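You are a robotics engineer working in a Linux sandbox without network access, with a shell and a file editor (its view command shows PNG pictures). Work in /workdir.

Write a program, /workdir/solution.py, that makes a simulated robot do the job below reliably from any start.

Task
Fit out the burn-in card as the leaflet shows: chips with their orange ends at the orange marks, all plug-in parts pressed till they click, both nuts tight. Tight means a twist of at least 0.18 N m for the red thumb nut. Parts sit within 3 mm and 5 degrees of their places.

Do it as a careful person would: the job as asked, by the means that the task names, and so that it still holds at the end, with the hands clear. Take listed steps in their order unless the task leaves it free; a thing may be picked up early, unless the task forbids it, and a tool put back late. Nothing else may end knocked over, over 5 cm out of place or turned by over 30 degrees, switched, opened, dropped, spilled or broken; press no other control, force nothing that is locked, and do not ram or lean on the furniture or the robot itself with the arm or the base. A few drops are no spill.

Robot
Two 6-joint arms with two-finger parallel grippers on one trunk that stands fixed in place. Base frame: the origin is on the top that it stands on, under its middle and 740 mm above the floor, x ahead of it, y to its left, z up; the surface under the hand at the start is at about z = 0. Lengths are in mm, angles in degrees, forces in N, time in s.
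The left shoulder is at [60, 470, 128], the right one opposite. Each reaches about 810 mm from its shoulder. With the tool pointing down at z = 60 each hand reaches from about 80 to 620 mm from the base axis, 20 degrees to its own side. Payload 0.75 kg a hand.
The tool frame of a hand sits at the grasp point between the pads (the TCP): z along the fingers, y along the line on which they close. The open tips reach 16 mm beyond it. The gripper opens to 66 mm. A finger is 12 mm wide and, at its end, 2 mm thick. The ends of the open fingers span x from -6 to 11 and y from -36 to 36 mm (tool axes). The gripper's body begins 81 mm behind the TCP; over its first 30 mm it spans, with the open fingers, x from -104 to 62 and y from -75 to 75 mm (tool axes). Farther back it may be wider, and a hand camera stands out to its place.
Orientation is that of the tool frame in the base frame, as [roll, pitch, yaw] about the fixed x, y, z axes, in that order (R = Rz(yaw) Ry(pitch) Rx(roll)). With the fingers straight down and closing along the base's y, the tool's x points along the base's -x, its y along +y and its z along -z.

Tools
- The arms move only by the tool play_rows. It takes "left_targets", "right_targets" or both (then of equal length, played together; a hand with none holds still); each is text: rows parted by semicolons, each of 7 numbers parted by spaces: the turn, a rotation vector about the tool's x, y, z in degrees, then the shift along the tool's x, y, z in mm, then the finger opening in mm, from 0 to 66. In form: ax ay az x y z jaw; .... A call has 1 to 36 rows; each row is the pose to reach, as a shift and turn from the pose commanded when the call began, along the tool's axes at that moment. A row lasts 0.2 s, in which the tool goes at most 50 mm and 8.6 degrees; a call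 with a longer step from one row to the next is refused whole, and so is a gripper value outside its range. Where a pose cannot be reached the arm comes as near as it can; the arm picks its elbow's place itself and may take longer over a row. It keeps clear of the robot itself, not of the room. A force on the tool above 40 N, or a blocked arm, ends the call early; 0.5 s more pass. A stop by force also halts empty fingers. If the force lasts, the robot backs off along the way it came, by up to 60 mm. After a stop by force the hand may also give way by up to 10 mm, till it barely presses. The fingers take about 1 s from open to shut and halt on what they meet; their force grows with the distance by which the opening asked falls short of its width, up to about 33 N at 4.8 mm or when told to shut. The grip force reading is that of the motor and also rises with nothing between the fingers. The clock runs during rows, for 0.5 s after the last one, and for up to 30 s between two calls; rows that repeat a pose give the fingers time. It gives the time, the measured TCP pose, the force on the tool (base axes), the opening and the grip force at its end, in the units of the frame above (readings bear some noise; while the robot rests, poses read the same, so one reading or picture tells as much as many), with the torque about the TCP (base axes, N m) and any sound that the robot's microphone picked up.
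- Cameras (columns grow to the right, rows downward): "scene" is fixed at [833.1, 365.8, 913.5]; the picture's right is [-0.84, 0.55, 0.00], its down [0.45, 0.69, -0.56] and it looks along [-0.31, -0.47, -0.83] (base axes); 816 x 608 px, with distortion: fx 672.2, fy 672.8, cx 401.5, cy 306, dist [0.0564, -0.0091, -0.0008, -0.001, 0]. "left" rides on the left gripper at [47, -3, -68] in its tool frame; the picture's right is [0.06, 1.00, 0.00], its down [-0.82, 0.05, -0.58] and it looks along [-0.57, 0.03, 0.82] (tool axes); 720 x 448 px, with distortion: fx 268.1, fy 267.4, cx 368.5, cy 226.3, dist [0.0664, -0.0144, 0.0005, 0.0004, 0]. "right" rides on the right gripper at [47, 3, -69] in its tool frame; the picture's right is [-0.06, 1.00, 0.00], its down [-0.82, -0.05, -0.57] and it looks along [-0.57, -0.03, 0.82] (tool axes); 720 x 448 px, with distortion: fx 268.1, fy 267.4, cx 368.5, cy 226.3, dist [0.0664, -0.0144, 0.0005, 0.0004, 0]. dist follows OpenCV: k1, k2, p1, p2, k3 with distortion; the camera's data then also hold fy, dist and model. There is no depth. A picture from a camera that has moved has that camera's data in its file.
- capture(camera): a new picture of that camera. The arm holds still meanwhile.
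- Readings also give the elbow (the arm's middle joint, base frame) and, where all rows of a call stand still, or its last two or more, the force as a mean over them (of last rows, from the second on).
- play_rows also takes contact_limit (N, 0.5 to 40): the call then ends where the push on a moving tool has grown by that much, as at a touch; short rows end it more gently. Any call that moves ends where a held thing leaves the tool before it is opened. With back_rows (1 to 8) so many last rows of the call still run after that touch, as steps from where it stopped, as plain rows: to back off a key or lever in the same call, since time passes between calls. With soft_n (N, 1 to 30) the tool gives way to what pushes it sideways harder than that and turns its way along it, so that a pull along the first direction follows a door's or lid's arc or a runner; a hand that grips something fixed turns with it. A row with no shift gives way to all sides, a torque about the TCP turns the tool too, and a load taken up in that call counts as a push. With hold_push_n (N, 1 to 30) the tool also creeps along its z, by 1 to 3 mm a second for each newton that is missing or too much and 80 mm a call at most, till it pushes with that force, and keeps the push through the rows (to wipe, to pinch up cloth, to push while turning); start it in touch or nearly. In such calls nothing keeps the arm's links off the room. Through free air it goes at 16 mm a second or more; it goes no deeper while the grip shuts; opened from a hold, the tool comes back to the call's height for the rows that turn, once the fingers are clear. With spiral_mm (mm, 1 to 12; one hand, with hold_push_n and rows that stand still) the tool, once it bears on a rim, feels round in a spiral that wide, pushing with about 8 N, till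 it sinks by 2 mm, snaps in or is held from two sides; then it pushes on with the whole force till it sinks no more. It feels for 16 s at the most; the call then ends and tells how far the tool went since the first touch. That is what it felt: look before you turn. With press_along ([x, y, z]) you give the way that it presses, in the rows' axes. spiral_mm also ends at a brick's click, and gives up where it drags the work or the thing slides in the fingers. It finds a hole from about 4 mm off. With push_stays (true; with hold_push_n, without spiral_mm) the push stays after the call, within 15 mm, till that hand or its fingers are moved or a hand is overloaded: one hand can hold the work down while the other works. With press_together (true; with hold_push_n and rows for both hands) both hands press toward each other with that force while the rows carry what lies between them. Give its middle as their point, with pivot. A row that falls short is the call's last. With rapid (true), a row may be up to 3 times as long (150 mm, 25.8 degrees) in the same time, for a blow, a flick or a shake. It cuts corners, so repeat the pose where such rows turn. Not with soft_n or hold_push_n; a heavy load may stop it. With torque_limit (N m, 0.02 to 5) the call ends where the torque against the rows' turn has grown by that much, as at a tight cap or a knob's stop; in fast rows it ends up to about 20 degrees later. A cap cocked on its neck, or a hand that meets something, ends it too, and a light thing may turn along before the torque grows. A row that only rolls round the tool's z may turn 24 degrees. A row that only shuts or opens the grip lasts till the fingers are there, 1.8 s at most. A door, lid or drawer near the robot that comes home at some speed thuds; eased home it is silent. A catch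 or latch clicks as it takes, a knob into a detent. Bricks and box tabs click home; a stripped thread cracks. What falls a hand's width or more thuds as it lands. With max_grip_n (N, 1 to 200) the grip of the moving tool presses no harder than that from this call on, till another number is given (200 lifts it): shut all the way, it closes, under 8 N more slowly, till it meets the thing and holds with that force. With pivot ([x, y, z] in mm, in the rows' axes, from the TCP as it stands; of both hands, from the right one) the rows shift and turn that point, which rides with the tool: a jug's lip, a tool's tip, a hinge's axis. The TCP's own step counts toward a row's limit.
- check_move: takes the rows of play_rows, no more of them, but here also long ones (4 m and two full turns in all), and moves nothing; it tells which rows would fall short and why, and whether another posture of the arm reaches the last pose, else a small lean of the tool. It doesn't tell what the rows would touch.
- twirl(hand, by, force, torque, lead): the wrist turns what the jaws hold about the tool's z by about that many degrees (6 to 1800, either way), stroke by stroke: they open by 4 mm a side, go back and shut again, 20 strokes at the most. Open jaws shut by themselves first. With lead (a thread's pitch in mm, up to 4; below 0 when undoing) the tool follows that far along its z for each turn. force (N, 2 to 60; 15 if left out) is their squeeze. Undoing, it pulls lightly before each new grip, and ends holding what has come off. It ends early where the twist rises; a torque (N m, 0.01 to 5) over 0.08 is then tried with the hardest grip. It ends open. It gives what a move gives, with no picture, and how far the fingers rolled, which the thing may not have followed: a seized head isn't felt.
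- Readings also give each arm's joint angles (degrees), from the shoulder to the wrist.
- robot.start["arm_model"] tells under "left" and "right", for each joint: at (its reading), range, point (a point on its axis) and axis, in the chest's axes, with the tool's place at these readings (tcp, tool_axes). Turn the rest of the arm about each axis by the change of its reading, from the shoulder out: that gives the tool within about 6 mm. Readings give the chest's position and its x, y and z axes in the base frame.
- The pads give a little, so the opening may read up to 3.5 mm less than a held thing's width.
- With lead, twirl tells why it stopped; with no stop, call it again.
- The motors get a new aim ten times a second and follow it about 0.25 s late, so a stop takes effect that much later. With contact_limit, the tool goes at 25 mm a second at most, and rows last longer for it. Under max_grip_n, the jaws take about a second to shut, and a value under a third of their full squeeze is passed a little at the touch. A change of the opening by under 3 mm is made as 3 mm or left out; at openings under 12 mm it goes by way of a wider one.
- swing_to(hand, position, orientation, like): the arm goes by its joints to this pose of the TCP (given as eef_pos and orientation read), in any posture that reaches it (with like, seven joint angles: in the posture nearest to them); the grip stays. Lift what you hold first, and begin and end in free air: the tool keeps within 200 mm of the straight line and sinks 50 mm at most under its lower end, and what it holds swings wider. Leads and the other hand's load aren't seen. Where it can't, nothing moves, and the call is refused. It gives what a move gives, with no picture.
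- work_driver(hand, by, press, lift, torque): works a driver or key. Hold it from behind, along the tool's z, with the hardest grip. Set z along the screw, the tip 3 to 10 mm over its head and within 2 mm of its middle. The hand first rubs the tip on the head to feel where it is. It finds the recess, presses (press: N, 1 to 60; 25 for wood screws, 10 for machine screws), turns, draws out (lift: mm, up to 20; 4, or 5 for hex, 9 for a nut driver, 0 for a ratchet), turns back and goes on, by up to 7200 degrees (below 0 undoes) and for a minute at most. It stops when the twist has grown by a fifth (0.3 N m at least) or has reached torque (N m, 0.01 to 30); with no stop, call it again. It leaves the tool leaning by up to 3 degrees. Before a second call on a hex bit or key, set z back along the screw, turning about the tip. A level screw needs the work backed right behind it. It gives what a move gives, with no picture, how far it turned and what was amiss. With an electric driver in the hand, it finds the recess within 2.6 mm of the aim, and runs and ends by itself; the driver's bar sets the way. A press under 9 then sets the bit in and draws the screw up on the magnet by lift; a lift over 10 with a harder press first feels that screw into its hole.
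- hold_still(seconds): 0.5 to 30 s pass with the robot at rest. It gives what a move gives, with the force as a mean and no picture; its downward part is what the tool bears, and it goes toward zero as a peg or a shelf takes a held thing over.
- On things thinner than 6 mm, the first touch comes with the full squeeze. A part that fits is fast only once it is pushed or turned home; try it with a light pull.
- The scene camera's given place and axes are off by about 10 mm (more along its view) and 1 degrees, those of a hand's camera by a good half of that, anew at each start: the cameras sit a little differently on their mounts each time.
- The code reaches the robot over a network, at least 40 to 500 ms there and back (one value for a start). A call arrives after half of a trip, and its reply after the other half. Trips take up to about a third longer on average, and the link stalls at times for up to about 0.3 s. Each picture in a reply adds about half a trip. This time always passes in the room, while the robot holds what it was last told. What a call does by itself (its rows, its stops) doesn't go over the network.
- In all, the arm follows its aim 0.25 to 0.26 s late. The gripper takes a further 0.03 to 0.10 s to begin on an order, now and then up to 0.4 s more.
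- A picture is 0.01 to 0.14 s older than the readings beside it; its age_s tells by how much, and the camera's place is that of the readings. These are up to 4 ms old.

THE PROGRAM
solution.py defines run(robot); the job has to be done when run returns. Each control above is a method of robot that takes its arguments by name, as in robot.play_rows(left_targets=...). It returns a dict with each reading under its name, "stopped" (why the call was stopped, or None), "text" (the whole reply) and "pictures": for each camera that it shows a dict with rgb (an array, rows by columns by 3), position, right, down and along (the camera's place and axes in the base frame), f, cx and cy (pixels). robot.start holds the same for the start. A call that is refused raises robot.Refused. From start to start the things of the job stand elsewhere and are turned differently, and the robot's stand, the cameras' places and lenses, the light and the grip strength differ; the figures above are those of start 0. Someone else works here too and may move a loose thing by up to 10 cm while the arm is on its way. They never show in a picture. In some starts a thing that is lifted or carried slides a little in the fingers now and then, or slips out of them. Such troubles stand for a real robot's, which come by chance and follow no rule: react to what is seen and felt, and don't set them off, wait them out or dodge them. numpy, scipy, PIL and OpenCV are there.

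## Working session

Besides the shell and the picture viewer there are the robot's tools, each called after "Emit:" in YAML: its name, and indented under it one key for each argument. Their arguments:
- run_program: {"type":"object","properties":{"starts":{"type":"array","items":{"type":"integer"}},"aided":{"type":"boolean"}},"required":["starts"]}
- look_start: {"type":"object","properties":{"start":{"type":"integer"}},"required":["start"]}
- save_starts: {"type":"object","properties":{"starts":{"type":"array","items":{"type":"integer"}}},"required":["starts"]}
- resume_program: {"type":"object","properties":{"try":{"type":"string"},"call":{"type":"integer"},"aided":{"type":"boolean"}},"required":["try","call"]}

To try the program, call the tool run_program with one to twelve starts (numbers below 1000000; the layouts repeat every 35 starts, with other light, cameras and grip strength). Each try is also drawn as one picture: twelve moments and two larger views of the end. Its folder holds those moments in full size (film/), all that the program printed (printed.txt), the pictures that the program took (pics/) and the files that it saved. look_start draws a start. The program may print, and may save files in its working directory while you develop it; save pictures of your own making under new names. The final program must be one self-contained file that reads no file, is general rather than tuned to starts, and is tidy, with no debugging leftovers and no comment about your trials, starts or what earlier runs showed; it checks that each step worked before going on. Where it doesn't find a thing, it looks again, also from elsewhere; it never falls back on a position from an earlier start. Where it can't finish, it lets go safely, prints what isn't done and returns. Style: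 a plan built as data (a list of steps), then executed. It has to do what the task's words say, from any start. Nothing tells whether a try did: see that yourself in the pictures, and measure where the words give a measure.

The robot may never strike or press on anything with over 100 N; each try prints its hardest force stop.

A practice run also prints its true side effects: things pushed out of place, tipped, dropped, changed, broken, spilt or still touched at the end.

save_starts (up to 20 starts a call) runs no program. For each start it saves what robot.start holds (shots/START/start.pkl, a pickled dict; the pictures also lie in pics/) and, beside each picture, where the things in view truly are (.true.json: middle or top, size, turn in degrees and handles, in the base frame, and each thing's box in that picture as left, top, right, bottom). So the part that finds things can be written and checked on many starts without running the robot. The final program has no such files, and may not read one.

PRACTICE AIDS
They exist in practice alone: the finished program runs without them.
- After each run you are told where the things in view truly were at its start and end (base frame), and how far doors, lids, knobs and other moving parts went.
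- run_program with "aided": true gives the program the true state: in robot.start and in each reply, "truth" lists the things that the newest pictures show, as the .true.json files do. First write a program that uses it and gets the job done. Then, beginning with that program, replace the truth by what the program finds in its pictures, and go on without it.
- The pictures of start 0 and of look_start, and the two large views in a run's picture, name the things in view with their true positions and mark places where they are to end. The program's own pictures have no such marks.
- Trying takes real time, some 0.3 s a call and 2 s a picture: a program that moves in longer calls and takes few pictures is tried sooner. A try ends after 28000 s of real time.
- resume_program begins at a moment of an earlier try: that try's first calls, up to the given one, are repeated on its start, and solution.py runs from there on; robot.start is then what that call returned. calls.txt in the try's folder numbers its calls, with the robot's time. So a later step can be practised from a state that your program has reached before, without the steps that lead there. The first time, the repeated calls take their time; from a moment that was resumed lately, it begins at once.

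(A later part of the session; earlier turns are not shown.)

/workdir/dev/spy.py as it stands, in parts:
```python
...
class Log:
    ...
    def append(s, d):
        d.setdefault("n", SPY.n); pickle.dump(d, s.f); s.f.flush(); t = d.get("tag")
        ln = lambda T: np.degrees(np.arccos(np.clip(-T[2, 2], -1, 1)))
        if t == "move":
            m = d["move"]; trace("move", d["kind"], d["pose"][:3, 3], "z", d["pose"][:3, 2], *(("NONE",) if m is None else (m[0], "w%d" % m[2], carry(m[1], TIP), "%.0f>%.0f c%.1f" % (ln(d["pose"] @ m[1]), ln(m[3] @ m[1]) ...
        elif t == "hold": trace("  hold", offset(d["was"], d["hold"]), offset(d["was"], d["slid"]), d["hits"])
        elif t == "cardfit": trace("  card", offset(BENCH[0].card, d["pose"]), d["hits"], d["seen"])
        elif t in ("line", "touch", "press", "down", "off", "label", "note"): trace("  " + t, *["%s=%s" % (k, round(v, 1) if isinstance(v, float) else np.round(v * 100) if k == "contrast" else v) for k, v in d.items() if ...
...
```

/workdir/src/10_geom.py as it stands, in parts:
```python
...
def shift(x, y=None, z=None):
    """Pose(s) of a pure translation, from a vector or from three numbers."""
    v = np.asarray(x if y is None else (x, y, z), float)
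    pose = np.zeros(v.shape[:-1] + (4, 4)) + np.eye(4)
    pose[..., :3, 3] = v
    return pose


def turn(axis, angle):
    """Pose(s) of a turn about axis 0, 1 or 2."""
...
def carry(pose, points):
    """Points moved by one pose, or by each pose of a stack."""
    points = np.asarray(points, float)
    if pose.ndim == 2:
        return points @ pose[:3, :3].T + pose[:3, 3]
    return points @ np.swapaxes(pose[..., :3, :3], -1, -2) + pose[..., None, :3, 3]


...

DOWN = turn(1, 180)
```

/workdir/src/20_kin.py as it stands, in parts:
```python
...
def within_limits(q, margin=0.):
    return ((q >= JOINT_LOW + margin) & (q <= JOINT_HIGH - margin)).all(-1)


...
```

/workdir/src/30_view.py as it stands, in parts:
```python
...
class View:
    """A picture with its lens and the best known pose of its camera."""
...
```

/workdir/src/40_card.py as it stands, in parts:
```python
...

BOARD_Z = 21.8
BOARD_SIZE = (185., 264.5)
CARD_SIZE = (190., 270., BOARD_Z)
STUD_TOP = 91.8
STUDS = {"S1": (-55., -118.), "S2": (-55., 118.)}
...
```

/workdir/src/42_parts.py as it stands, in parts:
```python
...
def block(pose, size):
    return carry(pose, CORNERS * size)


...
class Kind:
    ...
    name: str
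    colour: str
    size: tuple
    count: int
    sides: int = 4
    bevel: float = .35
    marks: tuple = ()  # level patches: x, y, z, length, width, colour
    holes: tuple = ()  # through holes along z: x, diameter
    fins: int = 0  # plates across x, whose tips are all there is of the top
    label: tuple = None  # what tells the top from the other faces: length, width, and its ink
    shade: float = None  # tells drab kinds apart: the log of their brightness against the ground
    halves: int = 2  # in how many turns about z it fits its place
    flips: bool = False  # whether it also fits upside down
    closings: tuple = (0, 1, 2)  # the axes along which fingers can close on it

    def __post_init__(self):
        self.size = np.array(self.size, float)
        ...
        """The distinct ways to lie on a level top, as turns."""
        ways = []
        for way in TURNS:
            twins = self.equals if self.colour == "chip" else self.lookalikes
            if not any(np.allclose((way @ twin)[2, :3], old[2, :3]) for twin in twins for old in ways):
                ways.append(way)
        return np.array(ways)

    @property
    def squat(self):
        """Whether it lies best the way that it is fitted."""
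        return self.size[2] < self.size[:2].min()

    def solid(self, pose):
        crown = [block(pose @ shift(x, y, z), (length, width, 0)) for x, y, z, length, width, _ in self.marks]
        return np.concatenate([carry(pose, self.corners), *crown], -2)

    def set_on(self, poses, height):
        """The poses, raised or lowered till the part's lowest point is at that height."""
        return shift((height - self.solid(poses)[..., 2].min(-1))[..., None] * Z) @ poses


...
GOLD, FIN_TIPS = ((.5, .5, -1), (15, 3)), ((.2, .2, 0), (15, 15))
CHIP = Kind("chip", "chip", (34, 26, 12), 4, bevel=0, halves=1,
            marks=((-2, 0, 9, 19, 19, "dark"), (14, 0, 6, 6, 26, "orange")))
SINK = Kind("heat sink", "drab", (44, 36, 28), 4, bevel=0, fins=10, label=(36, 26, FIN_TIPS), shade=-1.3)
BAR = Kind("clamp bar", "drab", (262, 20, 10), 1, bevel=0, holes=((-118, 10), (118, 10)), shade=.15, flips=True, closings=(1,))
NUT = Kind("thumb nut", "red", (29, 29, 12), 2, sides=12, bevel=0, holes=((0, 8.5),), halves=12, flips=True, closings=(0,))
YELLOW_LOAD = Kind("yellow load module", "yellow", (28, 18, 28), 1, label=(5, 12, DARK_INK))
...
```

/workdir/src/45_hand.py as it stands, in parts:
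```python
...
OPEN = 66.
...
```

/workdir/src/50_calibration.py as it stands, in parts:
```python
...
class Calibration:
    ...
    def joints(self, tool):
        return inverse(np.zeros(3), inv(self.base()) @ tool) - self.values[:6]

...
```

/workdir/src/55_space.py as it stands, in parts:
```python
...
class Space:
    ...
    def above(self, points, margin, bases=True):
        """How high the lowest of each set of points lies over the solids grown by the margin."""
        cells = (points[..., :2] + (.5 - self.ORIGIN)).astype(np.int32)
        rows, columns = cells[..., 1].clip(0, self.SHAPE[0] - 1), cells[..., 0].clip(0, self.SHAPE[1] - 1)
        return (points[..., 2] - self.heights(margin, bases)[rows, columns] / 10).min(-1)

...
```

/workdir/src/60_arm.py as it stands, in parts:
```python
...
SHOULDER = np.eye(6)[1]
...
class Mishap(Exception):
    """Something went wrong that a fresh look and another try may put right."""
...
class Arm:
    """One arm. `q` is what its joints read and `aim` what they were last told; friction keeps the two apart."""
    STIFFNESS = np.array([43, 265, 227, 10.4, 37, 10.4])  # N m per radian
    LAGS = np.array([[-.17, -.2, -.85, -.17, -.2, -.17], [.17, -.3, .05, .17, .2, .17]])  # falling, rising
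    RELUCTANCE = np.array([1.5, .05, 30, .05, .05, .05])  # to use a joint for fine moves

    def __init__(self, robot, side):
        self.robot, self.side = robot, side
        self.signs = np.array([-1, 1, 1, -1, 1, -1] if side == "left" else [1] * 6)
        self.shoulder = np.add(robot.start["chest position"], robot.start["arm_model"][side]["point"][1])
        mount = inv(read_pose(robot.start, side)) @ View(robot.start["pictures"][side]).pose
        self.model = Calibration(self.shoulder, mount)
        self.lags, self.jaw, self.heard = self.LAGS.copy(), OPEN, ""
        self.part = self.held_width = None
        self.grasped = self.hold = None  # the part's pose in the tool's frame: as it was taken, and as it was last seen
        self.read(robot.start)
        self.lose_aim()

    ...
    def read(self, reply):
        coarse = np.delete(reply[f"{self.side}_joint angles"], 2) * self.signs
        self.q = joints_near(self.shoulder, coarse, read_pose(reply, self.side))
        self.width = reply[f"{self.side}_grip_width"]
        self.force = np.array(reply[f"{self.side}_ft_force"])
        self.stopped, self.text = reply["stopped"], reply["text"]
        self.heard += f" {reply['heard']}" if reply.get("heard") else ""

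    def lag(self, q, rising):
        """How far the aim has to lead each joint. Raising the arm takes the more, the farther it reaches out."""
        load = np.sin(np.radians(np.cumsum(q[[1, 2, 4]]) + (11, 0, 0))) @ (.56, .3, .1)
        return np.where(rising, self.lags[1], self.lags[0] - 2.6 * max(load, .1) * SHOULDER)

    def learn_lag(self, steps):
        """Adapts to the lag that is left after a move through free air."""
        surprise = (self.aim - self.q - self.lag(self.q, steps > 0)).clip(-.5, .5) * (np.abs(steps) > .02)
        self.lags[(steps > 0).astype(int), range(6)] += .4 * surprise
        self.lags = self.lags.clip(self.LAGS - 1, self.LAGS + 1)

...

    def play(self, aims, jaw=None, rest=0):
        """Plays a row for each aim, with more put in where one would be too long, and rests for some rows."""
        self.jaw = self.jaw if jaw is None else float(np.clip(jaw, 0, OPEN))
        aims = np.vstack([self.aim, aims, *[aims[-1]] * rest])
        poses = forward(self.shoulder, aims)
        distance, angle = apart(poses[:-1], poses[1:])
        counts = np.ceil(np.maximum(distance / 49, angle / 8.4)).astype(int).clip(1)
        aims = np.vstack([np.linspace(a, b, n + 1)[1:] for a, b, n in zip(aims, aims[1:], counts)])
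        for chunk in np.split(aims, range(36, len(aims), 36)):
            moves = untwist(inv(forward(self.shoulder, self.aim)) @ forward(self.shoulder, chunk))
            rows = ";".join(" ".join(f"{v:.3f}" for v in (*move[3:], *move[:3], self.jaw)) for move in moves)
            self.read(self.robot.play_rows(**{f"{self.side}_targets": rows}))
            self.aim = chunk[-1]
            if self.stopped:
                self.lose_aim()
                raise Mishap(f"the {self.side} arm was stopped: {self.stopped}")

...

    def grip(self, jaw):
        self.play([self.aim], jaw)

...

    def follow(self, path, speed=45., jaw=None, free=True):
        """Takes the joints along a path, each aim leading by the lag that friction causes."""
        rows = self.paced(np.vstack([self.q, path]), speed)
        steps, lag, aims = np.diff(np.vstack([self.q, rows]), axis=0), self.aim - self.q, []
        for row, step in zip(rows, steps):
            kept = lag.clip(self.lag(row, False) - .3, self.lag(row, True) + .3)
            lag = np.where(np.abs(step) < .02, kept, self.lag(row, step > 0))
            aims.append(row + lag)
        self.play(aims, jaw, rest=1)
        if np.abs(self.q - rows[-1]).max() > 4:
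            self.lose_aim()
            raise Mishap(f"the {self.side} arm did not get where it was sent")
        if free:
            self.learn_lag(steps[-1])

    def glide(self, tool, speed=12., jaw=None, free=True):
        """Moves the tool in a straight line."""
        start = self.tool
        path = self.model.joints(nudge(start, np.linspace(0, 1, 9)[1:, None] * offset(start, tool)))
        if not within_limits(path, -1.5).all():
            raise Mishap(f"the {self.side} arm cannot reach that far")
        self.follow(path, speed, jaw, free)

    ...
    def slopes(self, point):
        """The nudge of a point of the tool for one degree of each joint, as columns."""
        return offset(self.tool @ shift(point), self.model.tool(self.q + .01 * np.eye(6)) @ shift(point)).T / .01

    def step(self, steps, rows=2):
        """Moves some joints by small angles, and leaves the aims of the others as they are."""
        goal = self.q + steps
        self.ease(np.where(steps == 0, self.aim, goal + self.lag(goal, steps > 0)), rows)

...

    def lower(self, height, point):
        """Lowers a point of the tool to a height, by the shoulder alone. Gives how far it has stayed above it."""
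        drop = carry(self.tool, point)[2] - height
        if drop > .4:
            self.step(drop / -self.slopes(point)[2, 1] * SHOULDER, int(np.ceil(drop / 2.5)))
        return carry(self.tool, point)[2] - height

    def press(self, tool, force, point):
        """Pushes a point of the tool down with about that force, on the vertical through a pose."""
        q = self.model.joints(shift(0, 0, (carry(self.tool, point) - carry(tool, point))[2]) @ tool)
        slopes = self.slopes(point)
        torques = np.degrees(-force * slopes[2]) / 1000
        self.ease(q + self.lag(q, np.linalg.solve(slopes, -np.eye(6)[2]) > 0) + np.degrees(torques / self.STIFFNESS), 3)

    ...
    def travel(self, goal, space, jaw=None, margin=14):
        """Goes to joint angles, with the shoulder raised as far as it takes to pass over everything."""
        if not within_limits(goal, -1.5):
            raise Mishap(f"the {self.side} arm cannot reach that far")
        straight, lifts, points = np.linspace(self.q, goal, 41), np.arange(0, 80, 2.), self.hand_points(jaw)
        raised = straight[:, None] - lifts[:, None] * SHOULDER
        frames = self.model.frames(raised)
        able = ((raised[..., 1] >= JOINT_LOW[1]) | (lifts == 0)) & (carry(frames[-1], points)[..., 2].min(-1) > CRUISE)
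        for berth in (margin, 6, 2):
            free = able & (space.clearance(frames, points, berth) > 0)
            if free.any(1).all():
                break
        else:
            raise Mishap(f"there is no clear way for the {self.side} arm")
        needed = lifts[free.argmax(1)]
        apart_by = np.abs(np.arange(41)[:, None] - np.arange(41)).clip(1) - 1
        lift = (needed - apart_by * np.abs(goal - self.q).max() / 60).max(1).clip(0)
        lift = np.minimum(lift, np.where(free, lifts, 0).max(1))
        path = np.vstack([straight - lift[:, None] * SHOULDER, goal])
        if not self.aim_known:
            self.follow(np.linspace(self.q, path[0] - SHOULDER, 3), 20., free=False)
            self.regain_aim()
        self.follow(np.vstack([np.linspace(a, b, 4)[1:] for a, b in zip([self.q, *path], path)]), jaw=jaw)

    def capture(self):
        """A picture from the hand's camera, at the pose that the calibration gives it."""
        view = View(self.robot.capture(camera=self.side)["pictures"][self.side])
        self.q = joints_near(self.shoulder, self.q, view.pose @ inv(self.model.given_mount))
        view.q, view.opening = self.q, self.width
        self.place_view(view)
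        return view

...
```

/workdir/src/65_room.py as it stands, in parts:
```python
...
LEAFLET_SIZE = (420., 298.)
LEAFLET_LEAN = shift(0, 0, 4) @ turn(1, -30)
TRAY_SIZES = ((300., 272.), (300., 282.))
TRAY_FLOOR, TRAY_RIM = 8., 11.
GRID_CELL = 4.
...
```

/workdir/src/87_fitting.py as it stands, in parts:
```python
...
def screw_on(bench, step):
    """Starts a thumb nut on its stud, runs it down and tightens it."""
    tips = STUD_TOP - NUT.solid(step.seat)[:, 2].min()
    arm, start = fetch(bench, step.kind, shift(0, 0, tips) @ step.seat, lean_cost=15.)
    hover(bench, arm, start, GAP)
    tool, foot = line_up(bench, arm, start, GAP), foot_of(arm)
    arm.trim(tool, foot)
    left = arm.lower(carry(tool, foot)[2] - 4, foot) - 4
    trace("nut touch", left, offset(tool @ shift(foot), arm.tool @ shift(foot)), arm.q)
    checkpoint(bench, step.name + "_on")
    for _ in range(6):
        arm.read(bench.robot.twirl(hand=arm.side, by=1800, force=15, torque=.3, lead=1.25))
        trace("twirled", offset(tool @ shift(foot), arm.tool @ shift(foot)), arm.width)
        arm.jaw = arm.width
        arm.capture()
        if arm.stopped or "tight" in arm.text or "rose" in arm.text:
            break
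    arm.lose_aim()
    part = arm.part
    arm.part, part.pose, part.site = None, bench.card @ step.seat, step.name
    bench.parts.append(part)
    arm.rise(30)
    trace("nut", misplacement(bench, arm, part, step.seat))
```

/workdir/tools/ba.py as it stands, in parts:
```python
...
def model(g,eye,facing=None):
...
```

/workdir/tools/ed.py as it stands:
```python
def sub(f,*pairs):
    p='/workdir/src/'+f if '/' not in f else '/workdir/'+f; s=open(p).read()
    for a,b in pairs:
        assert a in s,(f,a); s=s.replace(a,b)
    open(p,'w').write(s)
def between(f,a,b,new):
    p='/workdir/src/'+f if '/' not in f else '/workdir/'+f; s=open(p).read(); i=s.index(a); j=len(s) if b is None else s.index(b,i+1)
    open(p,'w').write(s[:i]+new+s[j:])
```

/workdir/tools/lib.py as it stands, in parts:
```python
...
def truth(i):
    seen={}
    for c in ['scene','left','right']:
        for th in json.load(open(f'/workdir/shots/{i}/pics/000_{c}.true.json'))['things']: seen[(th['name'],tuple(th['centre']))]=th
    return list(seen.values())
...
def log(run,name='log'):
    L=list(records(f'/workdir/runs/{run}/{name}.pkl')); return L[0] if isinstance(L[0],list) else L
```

```bash
cd /workdir && cat src/68_finding.py; ls runs | tail -20; ls tools; cat tools/lib.py tools/ed.py tools/vw.py
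```

```text
# ---------------------------------------------------------------- finding and measuring parts


def match(view, kind, poses):
    """For each pose: how well the colours in and around the part's outline agree, and what share of it shows."""
    eyes = carry(inv(poses), [view.eye])[:, 0]
    rims = kind.rims.only(slice(None, None, 2))
    rim = kind.facing(eyes)[:, ::2].prod(-1) < 0
    across = unit(np.cross(rims.along, rims.points - eyes[:, None]))
    across *= np.sign((across * rims.outward).sum(-1, keepdims=True))
    width = 2.2 * np.maximum(1, np.linalg.norm(eyes, axis=1) / view.focal[0])[:, None, None]
    inner, outer = (view.project(carry(poses, rims.points + way * width * across)) for way in (-1, 1))
    shown = rim * view.sample(inner, view.free, nearest=True) * view.sample(outer, view.free, nearest=True)
    inside, outside = (view.sample(pixels, view.likeness(kind.colour)) / 100 for pixels in (inner, outer))
    step = ramp(np.linalg.norm(view.sample(inner) - view.sample(outer), axis=-1), 10, 45)
    score = ((.5 * inside + .5 * (inside - outside).clip(0) * step + .2 * step) * shown).sum(1) / (1.2 * shown.sum(1) + 1e-6)
    for x, y, z, length, width, colour in kind.marks:
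        pixels = view.project(carry(poses, block(shift(x, y, z), (.5 * length, .6 * width, 0))[::2]))
        marked = view.sample(pixels, view.likeness(colour)).mean(1) / 100
        score += .3 * (marked - .7) * (unit(eyes)[:, 2] > .3) - .1 * (unit(eyes)[:, 2] <= .3)
    return score - .12 * kind.squat * (np.abs(poses[:, 2, 2]) < .7), shown.sum(1) / rim.sum(1)


def shade_in(view, kind, pose):
    """The log of the brightness of the part's upper face against that of the ground around it."""
    solid = kind.solid(pose)
    top = solid[np.argsort(-solid[:, 2])[:kind.sides]]
    ring = pose[:3, 3] + carry(turn(2, np.arange(0, 360, 20)), [(min(kind.size[0], 40), 0, 0)])[:, 0]
    inside, around = (view.sample(view.project(points)).max(1) for points in ((top + top.mean(0)) / 2, ring))
    return np.log((np.median(inside) + 8) / (np.percentile(around, 65) + 8))


def agreement(views, kind, pose):
    """The match over all pictures that show the place, from 0 to about 1."""
    scores, weights, shades = [], [], []
    for view in views:
        (score,), (shown,) = match(view, kind, pose[None])
        if shown > (.2 if kind is BAR else .55):
            scores.append(score)
            weights.append(shown * view.focal[0] / np.linalg.norm(view.eye - pose[:3, 3]))
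            shades.append(0 if kind.shade is None else shade_in(view, kind, pose) - kind.shade)
    if not scores:
        return 0.
    return np.average(scores, weights=weights) - .6 * ramp(abs(np.median(shades)), .15 if kind.shade is None or kind.shade > -.5 else .5, 1.2)


def showing(views, point, most):
    """The pictures that show a point best."""
    views = [view for view in views if view.shows(point + 8 * CORNERS).mean() > .5]
    return sorted(views, key=lambda view: np.linalg.norm(view.eye - point) / view.focal[0])[:most]


def fit_part(views, kind, pose, spread, coarse=(6, 4, 2)):
    """Fits by colour first, which shadows do not disturb, and then by the edges themselves."""
    rough = fit_edges([view.tinted(kind.colour) for view in views], kind.silhouette, pose, spread, coarse, least=8.)
    return fit_edges(views, kind.edges, rough.pose, spread, (2.5, 2, 2), least=4., prior=pose)


def seeds(view, colour, radius):
    """Points on the table at the middles of blobs of a colour, given how wide such a part is at least."""
    pixels = np.stack(np.meshgrid(*(np.arange(n) for n in view.free.shape[::-1])), -1)
    mask = view.likeness(colour) > 50
    mask = cv2.morphologyEx(mask.astype(np.uint8), cv2.MORPH_OPEN, np.ones((3, 3)))
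    depth = cv2.distanceTransform(cv2.morphologyEx(mask, cv2.MORPH_CLOSE, np.ones((7, 7))) & view.free, cv2.DIST_L2, 5)
    depth = cv2.GaussianBlur(depth, (0, 0), 2)
    peaks = pixels[(depth >= cv2.dilate(depth, np.ones((13, 13)))) & (depth > 1.2)]
    if not len(peaks):
        return np.zeros((0, 3))
    points = view.at_height(peaks, 20)
    wide = depth[peaks[:, 1], peaks[:, 0]] * np.linalg.norm(points - view.eye, axis=1) / view.focal[0]
    return points[np.argsort(-wide)][(np.sort(wide)[::-1] > radius) & (np.sort(wide)[::-1] < 36)]


def guesses(view, kind, point, ground):
    """Poses in which a part may lie near a point. `ground` gives the tilts and heights that the place allows."""
    step = 30 if kind.sides > 4 else 5 if kind is BAR else 15
    ways = (turn(2, np.arange(0, 360 if kind.marks else 180, step))[:, None] @ kind.rests()).reshape(-1, 4, 4)
    poses = np.vstack([kind.set_on(tilt @ ways, height) for tilt, height in ground(point, kind)])
    ray = point - view.eye
    poses[:, :2, 3] = view.eye[:2] + ray[:2] * (poses[:, 2:3, 3] - view.eye[2]) / ray[2]
    return poses


def identify(views, kind, point, ground):
    """The best pose for a part of this kind near a point, with its agreement."""
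    views = showing(views, point, 4)
    if not views:
        return 0., None
    poses = guesses(views[0], kind, point, ground)
    for steps, kept in ((steps_around(6, (1, 1, 0)), 40), (steps_around(3, (1, 1, 0)), 40)):
        poses = (shift(steps)[:, None] @ poses).reshape(-1, 4, 4)
        scores = 0
        for view in views[:1 if len(poses) > 1000 else 3]:
            score, shown = match(view, kind, poses)
            scores = scores + np.where(shown > .5, score, .3)
        poses = poses[np.argsort(-scores)[:kept]]
    if agreement(views, kind, poses[0]) < .35:
        return 0., None
    starts = []
    for pose in poses:
        if len(starts) < 4 and all(apart(pose @ kind.lookalikes, other)[1].min() > 14 for other in starts):
            starts.append(pose)
    fits = [fit_part(views, kind, pose, [6, 6, 2, 3, 3, 12]) for pose in starts]
    return max(((agreement(views, kind, fit.pose) * (.6 + .4 * min(1, fit.share / .7)), fit.pose) for fit in fits),
               key=lambda item: item[0])


def find_parts(views, wanted, ground, allowed):
    """Finds parts by kind, `wanted[kind]` of each at most, at points that `allowed` lets pass."""
    candidates = []
    for colour in dict.fromkeys(kind.colour for kind in wanted):
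        kinds = [kind for kind in wanted if kind.colour == colour]
        tried = [(shift(0, 0, -99), 0)]
        for view in views:
            for point in seeds(view, "orange", 1.5) if colour == "chip" else seeds(view, colour, 4.5):
                ray = unit(point - view.eye)
                if not allowed(point) or any(np.linalg.norm(np.cross(pose[:3, 3] - point, ray)) < reach for pose, reach in tried):
                    continue
                tried.append((shift(point), 7))
                for kind in kinds:
                    starts = [point] if colour != "chip" else point + steps_around(13, (1, 1, 0))[1:5]
                    score, pose = max((identify(views, kind, start, ground) for start in starts), key=lambda item: item[0])
                    if score > .5:
                        candidates.append((score, kind, pose))
                        tried.append((pose, (20 if score > .7 else 8)))
    found = []
    for score, kind, pose in sorted(candidates, key=lambda item: -item[0]):
        crowded = any(apart(pose, other.pose)[0] < .4 * (kind.size[:2].min() + other.kind.size[:2].min()) for other in found)
        if not crowded and sum(other.kind is kind for other in found) < wanted[kind]:
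            found.append(Part(kind, pose))
    return found


def find_bar(views, allowed):
    """The best pose for the clamp bar, with its agreement."""
    shown = sum(from_above(view, view.free, 24) for view in views)
    drab = sum(from_above(view, view.likeness("drab") / 100 * view.free, 24) for view in views) / shown.clip(1e-3)
    plan = np.where(shown > .5, drab - .3, 0).astype(np.float32)
    options = [(0., None)]
    for rough in find_pattern(plan, [(0, 0, 290, 46, -.7), (0, 0, *BAR.size[:2], 1.)], 4, 15):
        if allowed(rough[:3, 3]):
            pose = fit_part(views, BAR, rough @ shift(0, 0, 21), [8, 8, 2, 1, .5, 3], (10, 6, 4, 2)).pose
            poses = pose @ shift(np.arange(-40, 41, 2.)[:, None] * X)
            scores = sum(score * shown for score, shown in (match(view, BAR, poses) for view in views))
            fit = fit_part(views, BAR, poses[scores.argmax()], [4, 4, 2, 1, .5, 2])
            options.append((agreement(views, BAR, fit.pose) * (.6 + .4 * min(1, fit.share / .7)), fit.pose))
    return max(options, key=lambda option: option[0])


def label_contrast(view, kind, pose):
    """How sharply a picture shows the part's top (pixels a millimetre), and how much a label stands out on it."""
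    length, width, (ink, window) = kind.label
    x, y = np.meshgrid(*(np.arange(1.5 - half, half - 1.4, .5) for half in kind.size[:2] / 2))
    points = carry(pose, np.dstack([x, y, np.full(x.shape, kind.size[2] / 2)]))
    inside, sight = (np.abs(x) < length / 2) & (np.abs(y) < width / 2), view.eye - points.mean((0, 1))
    if not view.shows(points)[inside].all():
        return 0., 0.
    inked = np.log(cv2.GaussianBlur(view.sample(view.project(points)), (0, 0), 1) + 20) @ np.float32(ink)
    strokes = cv2.morphologyEx(inked, cv2.MORPH_TOPHAT, np.ones(window))[inside]
    return unit(sight) @ pose[:3, 2] * view.focal[0] / np.linalg.norm(sight), np.sqrt(np.mean(strokes ** 2))
003_start5
004_start0
005_start12
005_start8
006_start8
007_start17
008_start0
009_start19
009_start4
009_start6
009_start9
010_start0
010_start19
011_start0
012_start0
012_start19
012_start4
ba.py
ba2.py
bar.py
base0.py
base1.py
cal.py
cal2.py
cal3.py
cal8.py
cl.py
det.py
ed.py
fing.py
fing2.py
fr.py
geo.py
grip.py
hb.py
hb2.py
ih.py
ih2.py
k.py
kin0.py
lab.py
lab2.py
lab3.py
lib.py
lint.py
mf.py
ov.py
ov2.py
ov3.py
ov4.py
plan0.py
plan1.py
rec.py
t.py
t2.py
t3.py
tab.py
tr.py
vw.py
import glob,pickle,json,sys,os,time
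LOG=[]
for _f in sorted(glob.glob('/workdir/src/[0-9]*.py')): exec(compile(open(_f).read(),_f,'exec'))
np.set_printoptions(precision=2,suppress=True,linewidth=200)
def shot(i): return pickle.load(open(f'/workdir/shots/{i}/start.pkl','rb'))
def truth(i):
    seen={}
    for c in ['scene','left','right']:
        for th in json.load(open(f'/workdir/shots/{i}/pics/000_{c}.true.json'))['things']: seen[(th['name'],tuple(th['centre']))]=th
    return list(seen.values())
def save(name,im): cv2.imwrite('/workdir/view/'+name+'.png',np.ascontiguousarray(im[:,:,::-1]))
def tile(T,n):
    T=list(T)
    while len(T)%n: T.append(T[0]*0)
    return np.vstack([np.hstack(T[i:i+n]) for i in range(0,len(T),n)])
def dots(im,uv,col=(255,0,0),s=1,r=1):
    for u in np.reshape(uv,(-1,2)):
        if np.abs(u).max()<3000: cv2.circle(im,(int(((u[0]+.5)*s-.5)*16),int(((u[1]+.5)*s-.5)*16)),int(16*r),col,-1,cv2.LINE_AA,4)
    return im
def reading(r,side):
    T=shift(r[side+'_eef_pos']); T[:3,:3]=Rotation.from_euler('xyz',r[side+'_orientation'],degrees=True).as_matrix(); return T
SH={'left':np.array([60,470,128.]),'right':np.array([60,-470,128.])}
def logview(d):
    v=View(dict(rgb=cv2.imdecode(d['jpg'],1),right=X,down=Y,along=Z,position=X,f=d['focal'][0],fy=d['focal'][1],cx=d['centre'][0],cy=d['centre'][1],dist=d['dist'])); v.pose=d['pose'].copy(); v.free=cv2.imdecode(d['free'],0); return v
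def records(path):
    with open(path,'rb') as f:
        while True:
            try: yield pickle.load(f)
            except EOFError: return
def log(run,name='log'):
    L=list(records(f'/workdir/runs/{run}/{name}.pkl')); return L[0] if isinstance(L[0],list) else L
def sub(f,*pairs):
    p='/workdir/src/'+f if '/' not in f else '/workdir/'+f; s=open(p).read()
    for a,b in pairs:
        assert a in s,(f,a); s=s.replace(a,b)
    open(p,'w').write(s)
def between(f,a,b,new):
    p='/workdir/src/'+f if '/' not in f else '/workdir/'+f; s=open(p).read(); i=s.index(a); j=len(s) if b is None else s.index(b,i+1)
    open(p,'w').write(s[:i]+new+s[j:])
from lib import *
# vw.py RUN n1,n2,... [cols] [x0 y0 x1 y1 scale]
L={d['n']:d for d in log(sys.argv[1]) if d.get('tag') in('view','scene')}
ns=[int(n) for n in sys.argv[2].split(',')]; cols=int(sys.argv[3]) if len(sys.argv)>3 else 2
T=[]
for n in ns:
    k=min(L,key=lambda k:abs(k-n)); im=logview(L[k]).rgb
    if len(sys.argv)>4:
        x0,y0,x1,y1=map(int,sys.argv[4:8]); im=cv2.resize(im[y0:y1,x0:x1],None,fx=float(sys.argv[8]),fy=float(sys.argv[8]),interpolation=cv2.INTER_CUBIC)
    else: im=cv2.resize(im,(720,448))
    im=im.copy(); cv2.putText(im,str(k),(5,20),0,.6,(255,255,0),2); T.append(im)
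save('a',tile(T,cols))
```

```bash
cd /workdir && cat > tools/lagfit.py <<'EOF'
from lib import *
rows=collections.defaultdict(list)
for run in sys.argv[1:]:
    for d in log(run,'calls'):
        if not d['extra'].startswith('follow<travel'): continue
        A=d['aims']
        if len(A)<3: continue
        st=A[-1]-A[-2]; st2=A[-2]-A[-3]; q=d['q']
        s=np.sin(np.radians(np.cumsum(q[[1,2,4]])+(11,0,0)))
        for j in range(6):
            if abs(st[j])>.15 and st[j]*st2[j]>0 and abs(st2[j])>.15:
                rows[(run,d['side'],j,st[j]>0)].append((A[-1,j]-q[j],s@(.56,.3,.1),s@(0,.75,.25),s[2]))
for k in sorted(rows,key=lambda k:(k[2],k[3],k[0],k[1])):
    R=np.array(rows[k]); j=k[2]
    if len(R)<6 or j not in (1,2): continue
    M=np.column_stack([np.ones(len(R)),R[:,j]]); c=np.linalg.lstsq(M,R[:,0],rcond=None)[0]
    print(k,len(R),'mean %.2f sd %.2f'%(R[:,0].mean(),R[:,0].std()),'load %.2f+-%.2f'%(R[:,j].mean(),R[:,j].std()),'fit',c,'res %.2f'%(R[:,0]-M@c).std())
EOF
cd tools && python lagfit.py 012_start0 012_start19 012_start4; python - <<'EOF'
from lib import *
for t in truth(0):
    if any(k in t['name'] for k in('tray','leaflet','card','nut')): print(t['name'],t['centre'],t.get('size'))
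EOF
```

```text
('012_start0', 'left', 1, np.False_) 22 mean -1.42 sd 0.70 load 0.41+-0.23 fit [-0.24 -2.9 ] res 0.16
('012_start0', 'right', 1, np.False_) 52 mean -1.27 sd 0.50 load 0.39+-0.16 fit [-0.13 -2.93] res 0.15
('012_start19', 'left', 1, np.False_) 53 mean -1.25 sd 0.60 load 0.36+-0.18 fit [-0.25 -2.81] res 0.32
('012_start19', 'right', 1, np.False_) 74 mean -1.32 sd 0.56 load 0.37+-0.17 fit [-0.26 -2.91] res 0.26
('012_start4', 'left', 1, np.False_) 7 mean -1.46 sd 0.47 load 0.38+-0.17 fit [-0.47 -2.62] res 0.17
('012_start4', 'right', 1, np.False_) 20 mean -1.56 sd 0.41 load 0.51+-0.16 fit [-0.29 -2.5 ] res 0.11
('012_start0', 'left', 1, np.True_) 24 mean -0.78 sd 0.55 load 0.78+-0.07 fit [ 1.1  -2.39] res 0.52
('012_start0', 'right', 1, np.True_) 70 mean -0.30 sd 0.27 load 0.65+-0.09 fit [-0.06 -0.37] res 0.27
('012_start19', 'left', 1, np.True_) 51 mean -0.45 sd 0.89 load 0.68+-0.12 fit [ 0.93 -2.02] res 0.85
('012_start19', 'right', 1, np.True_) 88 mean -0.33 sd 0.38 load 0.65+-0.12 fit [ 0.44 -1.2 ] res 0.35
('012_start4', 'left', 1, np.True_) 8 mean -0.34 sd 0.28 load 0.71+-0.09 fit [-0.84  0.69] res 0.27
('012_start4', 'right', 1, np.True_) 25 mean -0.30 sd 0.21 load 0.67+-0.08 fit [ 0.15 -0.67] res 0.21
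('012_start0', 'left', 2, np.False_) 22 mean -0.06 sd 1.13 load 0.79+-0.06 fit [ 4.23 -5.46] res 1.09
('012_start0', 'right', 2, np.False_) 62 mean -1.02 sd 0.55 load 0.70+-0.05 fit [-0.24 -1.11] res 0.55
('012_start19', 'left', 2, np.False_) 49 mean -0.54 sd 1.72 load 0.74+-0.05 fit [ 3.18 -5.  ] res 1.70
('012_start19', 'right', 2, np.False_) 70 mean -0.80 sd 0.67 load 0.70+-0.09 fit [ 0.07 -1.24] res 0.66
('012_start4', 'left', 2, np.False_) 8 mean -1.00 sd 0.47 load 0.77+-0.05 fit [ 0.31 -1.71] res 0.46
('012_start4', 'right', 2, np.False_) 23 mean -0.88 sd 0.42 load 0.71+-0.05 fit [ 0.69 -2.21] res 0.41
('012_start0', 'left', 2, np.True_) 21 mean 0.17 sd 0.36 load 0.76+-0.05 fit [-0.85  1.35] res 0.35
('012_start0', 'right', 2, np.True_) 55 mean -0.03 sd 0.23 load 0.71+-0.05 fit [ 0.24 -0.37] res 0.23
('012_start19', 'left', 2, np.True_) 59 mean 0.07 sd 0.48 load 0.74+-0.06 fit [-0.27  0.47] res 0.48
('012_start19', 'right', 2, np.True_) 77 mean 0.03 sd 0.31 load 0.69+-0.08 fit [ 0.49 -0.67] res 0.31
('012_start4', 'left', 2, np.True_) 7 mean 0.07 sd 0.23 load 0.80+-0.07 fit [ 0.52 -0.56] res 0.22
('012_start4', 'right', 2, np.True_) 26 mean -0.16 sd 0.26 load 0.71+-0.05 fit [-0.26  0.14] res 0.26
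burn-in card [475.0, -170.0, 46.0] [270.0, 190.0, 92.0]
```

```bash
cd /workdir && grep -h "  card" runs/012_start0/trace.txt runs/012_start19/trace.txt | awk '{h=$(NF-1); s=$NF; printf "%d/%d ", h, s}' | fold -w 200; echo; grep -h "  hold" runs/012_start0/trace.txt | sed 's/.*\[(/[(/' | tr -d ' \n' | cut -c1-2500; python - <<'EOF'
import json,glob
seen=set()
for f in glob.glob('/workdir/shots/*/pics/*.true.json'):
    for t in json.load(open(f))['things']:
        k=(t['name'][:14],tuple(t.get('size',())),t['centre'][2])
        if k not in seen and ('tray' in t['name'] or 'leaf' in t['name'] or 'sheet' in t['name']): seen.add(k); print(k)
EOF
```

```text
128/144 115/136 131/144 110/133 132/145 114/134 117/139 106/134 60/67 42/53 118/129 89/115 106/119 89/110 106/119 92/113 108/125 91/110 112/125 92/110 109/127 90/106 86/105 83/100 57/74 58/70 61/76 63
/71 36/51 47/57 145/151 128/134 172/181 147/151 129/138 167/182 147/150 132/142 176/185 125/130 112/115 143/151 84/85 70/74 107/109 81/83 68/72 110/113 86/89 73/77 112/114 71/78 48/58 51/59 81/95 80/9
6 80/90 94/116 116/144 102/128 127/146 110/136 126/143 108/133 105/124 83/108 89/114 93/113 111/127 95/113 95/116 84/105 71/85 88/128 76/113 75/112 98/111 66/80 135/149 119/126 162/174 134/145 130/142
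 126/142 129/144 135/152 130/144 127/146 128/145 105/120 94/109 141/163 79/117 80/110 74/111 121/166 85/87 77/83 108/113 85/88 65/71 66/74 107/111 80/85 50/60 105/107 58/67 50/59 43/56 46/56 80/98 52/
67 67/76 49/61 80/99 42/52 63/73 110/123 80/96 60/68 102/126 76/83 65/71 68/78 65/75 72/84 67/79 64/74 70/79 72/93 70/92 73/93 70/97 87/118 55/60 56/67 54/65 55/64 55/60 55/66 27/50 81/92 72/85 14/18 
114/131 114/133 111/134 71/91 68/86 25/107 23/116 18/112 20/114 26/108 21/111 31/106 18/110 21/105 18/112 22/114 20/106 26/108 18/108 21/108 19/113 15/114 8/100 7/99 11/100 17/112 8/99 10/101 15/114 9
/97 15/54 15/65 19/57 16/61 17/60 13/57 11/55 22/75 8/63 6/64 9/64 7/79 8/86 9/88 20/110 9/92 16/96 15/110 18/90 18/113 10/93 16/115 10/88 12/89 10/93 21/117 10/91 12/79 9/89 11/92 9/89 
[(47,71),(46,71)][(52,71),(54,71)][(49,71),(49,71)][(42,71),(50,71)][(44,71),(47,71)][(47,71),(48,71)][(49,71),(56,70)][(50,71),(50,71)][(34,71),(41,71)][(43,71),(52,71)][(26,71),(44,71)][(45,71),(46,71)][(45,71),(47,71)][(52,71),(55,71)][(21,71),(28,71)][(32,71),(35,71)][(51,71),(52,71)][(50,71),(50,71)][(55,71),(55,71)][(52,71),(53,71)][(52,71),(51,71)][(51,71),(52,71)][(53,71),(55,71)][(50,71),(54,71)][(48,71),(48,71)][(56,71),(56,71)][(50,71),(51,71)][(45,71),(49,71)][(33,71),(40,71)][(26,71),(54,71)][(51,71),(53,71)][(40,71),(44,71)][(38,71),(42,71)][(27,71),(49,71)][(51,71),(52,71)][(51,71),(51,71)][(45,71),(46,71)][(26,71),(42,71)][(40,71),(39,71)][(34,71),(57,71)][(46,71),(45,71)][(53,71),(54,71)][(53,71),(56,71)][(52,71),(53,71)][(64,68),(64,68)][(60,68),(60,68)][(64,68),(64,68)][(59,68),(59,68)][(63,68),(63,68)][(56,68),(57,68)][(43,58),(47,58)][(36,58),(45,58)][(65,68),(66,68)][(58,68),(58,68)][(63,68),(62,68)][(63,68),(65,68)][(43,68),(43,68)][(45,68),(44,68)][(61,68),(61,68)][(65,68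),(65,68)][(66,68),(65,68)][(36,61),(59,61)][(53,59),(55,61)][(47,59),(51,61)][(48,59),(50,61)]
```

```bash
cd /workdir && git status 2>/dev/null | head -1; cp -r src src_bak012; cd tools && python - <<'EOF'
from ed import *
sub('10_geom.py',('\n\nDOWN = turn(1, 180)\n',''))
sub('40_card.py',('BOARD_Z = 21.8','BOARD_Z = 23.6'),('STUD_TOP = 91.8','STUD_TOP = 92.'))
sub('42_parts.py',
('''    fins: int = 0 ''','''    hub: float = 0.  # how far a collar stands out below
    fins: int = 0 '''),
('''        crown = [block(pose @ shift(x, y, z), (length, width, 0)) for x, y, z, length, width, _ in self.marks]
        return np.concatenate([carry(pose, self.corners), *crown], -2)
''','''        patches = [(0, 0, self.foot, *self.size[:2] / 2)] + [mark[:5] for mark in self.marks]
        patches = [block(pose @ shift(x, y, z), (length, width, 0)) for x, y, z, length, width in patches]
        return np.concatenate([carry(pose, self.corners), *patches], -2)
'''),
('''    def solid(self, pose):
        patches''','''    @property
    def foot(self):
        return -self.size[2] / 2 - self.hub

    def solid(self, pose):
        patches'''),
('''(34, 26, 12), 4, bevel=0, halves=1,
            marks=((-2, 0, 9, 19, 19, "dark"), (14, 0, 6, 6, 26, "orange")))''','''(34, 25.5, 12.6), 4, bevel=0, halves=1,
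            marks=((-2.27, 0, 8.5, 18.1, 18.1, "dark"), (13.65, 0, 6.3, 6.7, 25.5, "orange")))'''),
('(44, 36, 28), 4','(44, 35.8, 28.4), 4'),
('holes=((0, 8.5),), halves=12, flips=True, closings=(0,))','holes=((0, 8.5),), hub=4., halves=12, closings=(0,))'),
)
sub('65_room.py',('TRAY_FLOOR, TRAY_RIM = 8., 11.','TRAY_FLOOR, TRAY_RIM = 8., 12.5'),('LEAFLET_LEAN = shift(0, 0, 4)','LEAFLET_LEAN = shift(0, 0, 5.5)'))

sub('60_arm.py',
('''    LAGS = np.array([[-.17, -.2, -.85, -.17, -.2, -.17], [.17, -.3, .05, .17, .2, .17]])  # falling, rising
''','''    LAGS = np.array([[-.17, -.2, -.9, -.17, -.2, -.17], [.17, 0, .05, .17, .2, .17]])  # falling, rising
    LEEWAY = np.array([[.3, 1, .8, .3, .4, .3], [.3, .3, .5, .3, .4, .3]])  # how far the true lags may differ
'''),
('self.lags, self.jaw, self.heard = self.LAGS.copy(), OPEN, ""','self.lags, self.jaw, self.clicked = self.LAGS.copy(), OPEN, False'),
('''        self.stopped, self.text = reply["stopped"], reply["text"]
        self.heard += f" {reply['heard']}" if reply.get("heard") else ""
''','''        self.stopped = reply["stopped"]
        self.listen(reply)

    def listen(self, reply):
        """A part snaps as it goes home, and pops if it comes out again."""
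        sounds = str(reply.get("heard"))
        if "snap" in sounds or "pop" in sounds:
            self.clicked = sounds.rfind("snap") > sounds.rfind("pop")
'''),
('''        return np.where(rising, self.lags[1], self.lags[0] - 2.6 * max(load, .1) * SHOULDER)

    def learn_lag(self, steps):''','''        return np.where(rising, self.lags[1], self.lags[0]) - np.where(rising, .5, 2.9) * max(load, .1) * SHOULDER

    def learn_lag(self, steps):'''),
('''        self.lags[(steps > 0).astype(int), range(6)] += .4 * surprise
        self.lags = self.lags.clip(self.LAGS - 1, self.LAGS + 1)''','''        self.lags[(steps > 0).astype(int), range(6)] += (.5 + .4 * SHOULDER) * surprise
        self.lags = self.lags.clip(self.LAGS - self.LEEWAY, self.LAGS + self.LEEWAY)'''),
('''    def play(self, aims, jaw=None, rest=0):''','''    def play(self, aims, jaw=None, rest=0, **options):'''),
('''        counts = np.ceil(np.maximum(distance / 49, angle / 8.4)).astype(int).clip(1)
''','''        longest = np.where(np.diff(aims[:, :5], axis=0).any(1), 8.4, 23.)  # a pure roll may be faster
        counts = np.ceil(np.maximum(distance / 49, angle / longest)).astype(int).clip(1)
'''),
('self.robot.play_rows(**{f"{self.side}_targets": rows}))','self.robot.play_rows(**{f"{self.side}_targets": rows}, **options))'),
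('''    def grip(self, jaw):
        self.play([self.aim], jaw)''','''    def grip(self, jaw, squeeze=200):
        self.play([self.aim], jaw, max_grip_n=squeeze)'''),
('''    def follow(self, path, speed=45., jaw=None, free=True):
        """Takes the joints along a path, each aim leading by the lag that friction causes."""
''','''    def follow(self, path, speed, jaw=None):
        """Takes the joints along a path, each aim leading by the lag that friction causes."""
        if not within_limits(np.array(path), -1.5)[-1]:
            raise Mishap(f"the {self.side} arm cannot reach that far")
'''),
('''did not get where it was sent")
        if free:
            self.learn_lag(steps[-1])
''','''did not get where it was sent")
'''),
('''    def glide(self, tool, speed=12., jaw=None, free=True):''','''    def glide(self, tool, speed):'''),
('''        if not within_limits(path, -1.5).all():
            raise Mishap(f"the {self.side} arm cannot reach that far")
        self.follow(path, speed, jaw, free)''','''        self.follow(path if np.isfinite(path).all() else path * np.nan, speed)'''),
('self.follow(np.linspace(self.q, path[0] - SHOULDER, 3), 20., free=False)','self.follow(np.linspace(self.q, path[0] - SHOULDER, 3), 20.)'),
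('zip([self.q, *path], path)]), jaw=jaw)','zip([self.q, *path], path)]), 45., jaw)'),
('''        view = View(self.robot.capture(camera=self.side)["pictures"][self.side])
''','''        reply = self.robot.capture(camera=self.side)
        self.listen(reply)
        view = View(reply["pictures"][self.side])
'''),
)
between('60_arm.py','    def lower(self, height, point):','    def press(self','''    def height(self, point):
        return carry(self.tool, point)[2]

    def lower(self, height, point):
        """Lowers a point of the tool to a height, by the shoulder alone. Gives how far it has stayed above it."""
        drop = self.height(point) - height
        if drop > .3:
            self.step(drop / -self.slopes(point)[2, 1] * SHOULDER, int(np.ceil(drop / 3)))
        return self.height(point) - height

    def hang(self, height, point):
        """Brings a point of the tool to a height in free air: by the shoulder alone, and from above."""
        for attempt in range(6):
            drop = self.height(point) - height
            if -1 < drop < .8 and self.aim[1] - self.q[1] > self.lag(self.q, True)[1] - .2:
                break
            drop -= 0 if 0 < drop < 3 else 1.2 if drop > 0 else 3
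            steps = drop / -self.slopes(point)[2, 1] * SHOULDER
            self.step(steps, int(np.ceil(abs(drop) / 6)) + 1)
            self.learn_lag(steps)

    def approach(self, tool, point, height, jaw=None):
        """Sets the joints for a pose, except that the shoulder holds a point of the tool that high above it."""
        goal = self.model.joints(tool)
        for _ in range(3):
            if jaw in (None, self.jaw) and (np.abs(goal - self.q) < (.25, 90, .35, 2, 2, 2)).all():
                break
            steps = goal + (height + 8) / self.slopes(point)[2, 1] * SHOULDER - self.q
            self.follow([self.q + steps], 12., jaw)
            self.learn_lag(steps)
        self.hang(carry(tool, point)[2] + height, point)

''')
sub('60_arm.py',('self.model.joints(shift(0, 0, (carry(self.tool, point) - carry(tool, point))[2]) @ tool)','self.model.joints(shift(0, 0, self.height(point) - carry(tool, point)[2]) @ tool)'),
('for attempt in range(6):\n            drop','for _ in range(6):\n            drop'))
EOF
grep -n "glide\|follow(" ../src/*.py | grep -v "def "
```

```text
../src/60_arm.py:137:        self.follow(path if np.isfinite(path).all() else path * np.nan, speed)
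../src/60_arm.py:143:            self.glide(above, speed)
../src/60_arm.py:145:            self.follow([self.q + height / self.slopes(TIP)[2, 1] * SHOULDER], speed)
../src/60_arm.py:200:            self.follow([self.q + steps], 12., jaw)
../src/60_arm.py:241:            self.follow(np.linspace(self.q, path[0] - SHOULDER, 3), 20.)
../src/60_arm.py:243:        self.follow(np.vstack([np.linspace(a, b, 4)[1:] for a, b in zip([self.q, *path], path)]), 45., jaw)
../src/85_handling.py:25:    arm.glide(shift(min(depth + 5, HOVER) * up) @ tool, jaw=move.width + GAPE)
../src/85_handling.py:28:        arm.glide(shift(3 * up) @ tool, 8, free=False)
../src/85_handling.py:42:    arm.glide(shift(HOVER * up) @ tool)
../src/85_handling.py:105:    arm.glide(shift(0, 0, 7) @ tool, free=False)
../src/87_fitting.py:21:            arm.glide(shift(0, 0, 12) @ goal)
../src/87_fitting.py:22:        arm.glide(goal, 8)
../src/87_fitting.py:115:            arm.glide(shift(0, 0, -3) @ tool, 4, free=False)
../src/87_fitting.py:119:        arm.glide(shift(0, 0, tips + 16) @ tool, 6, free=False)
```

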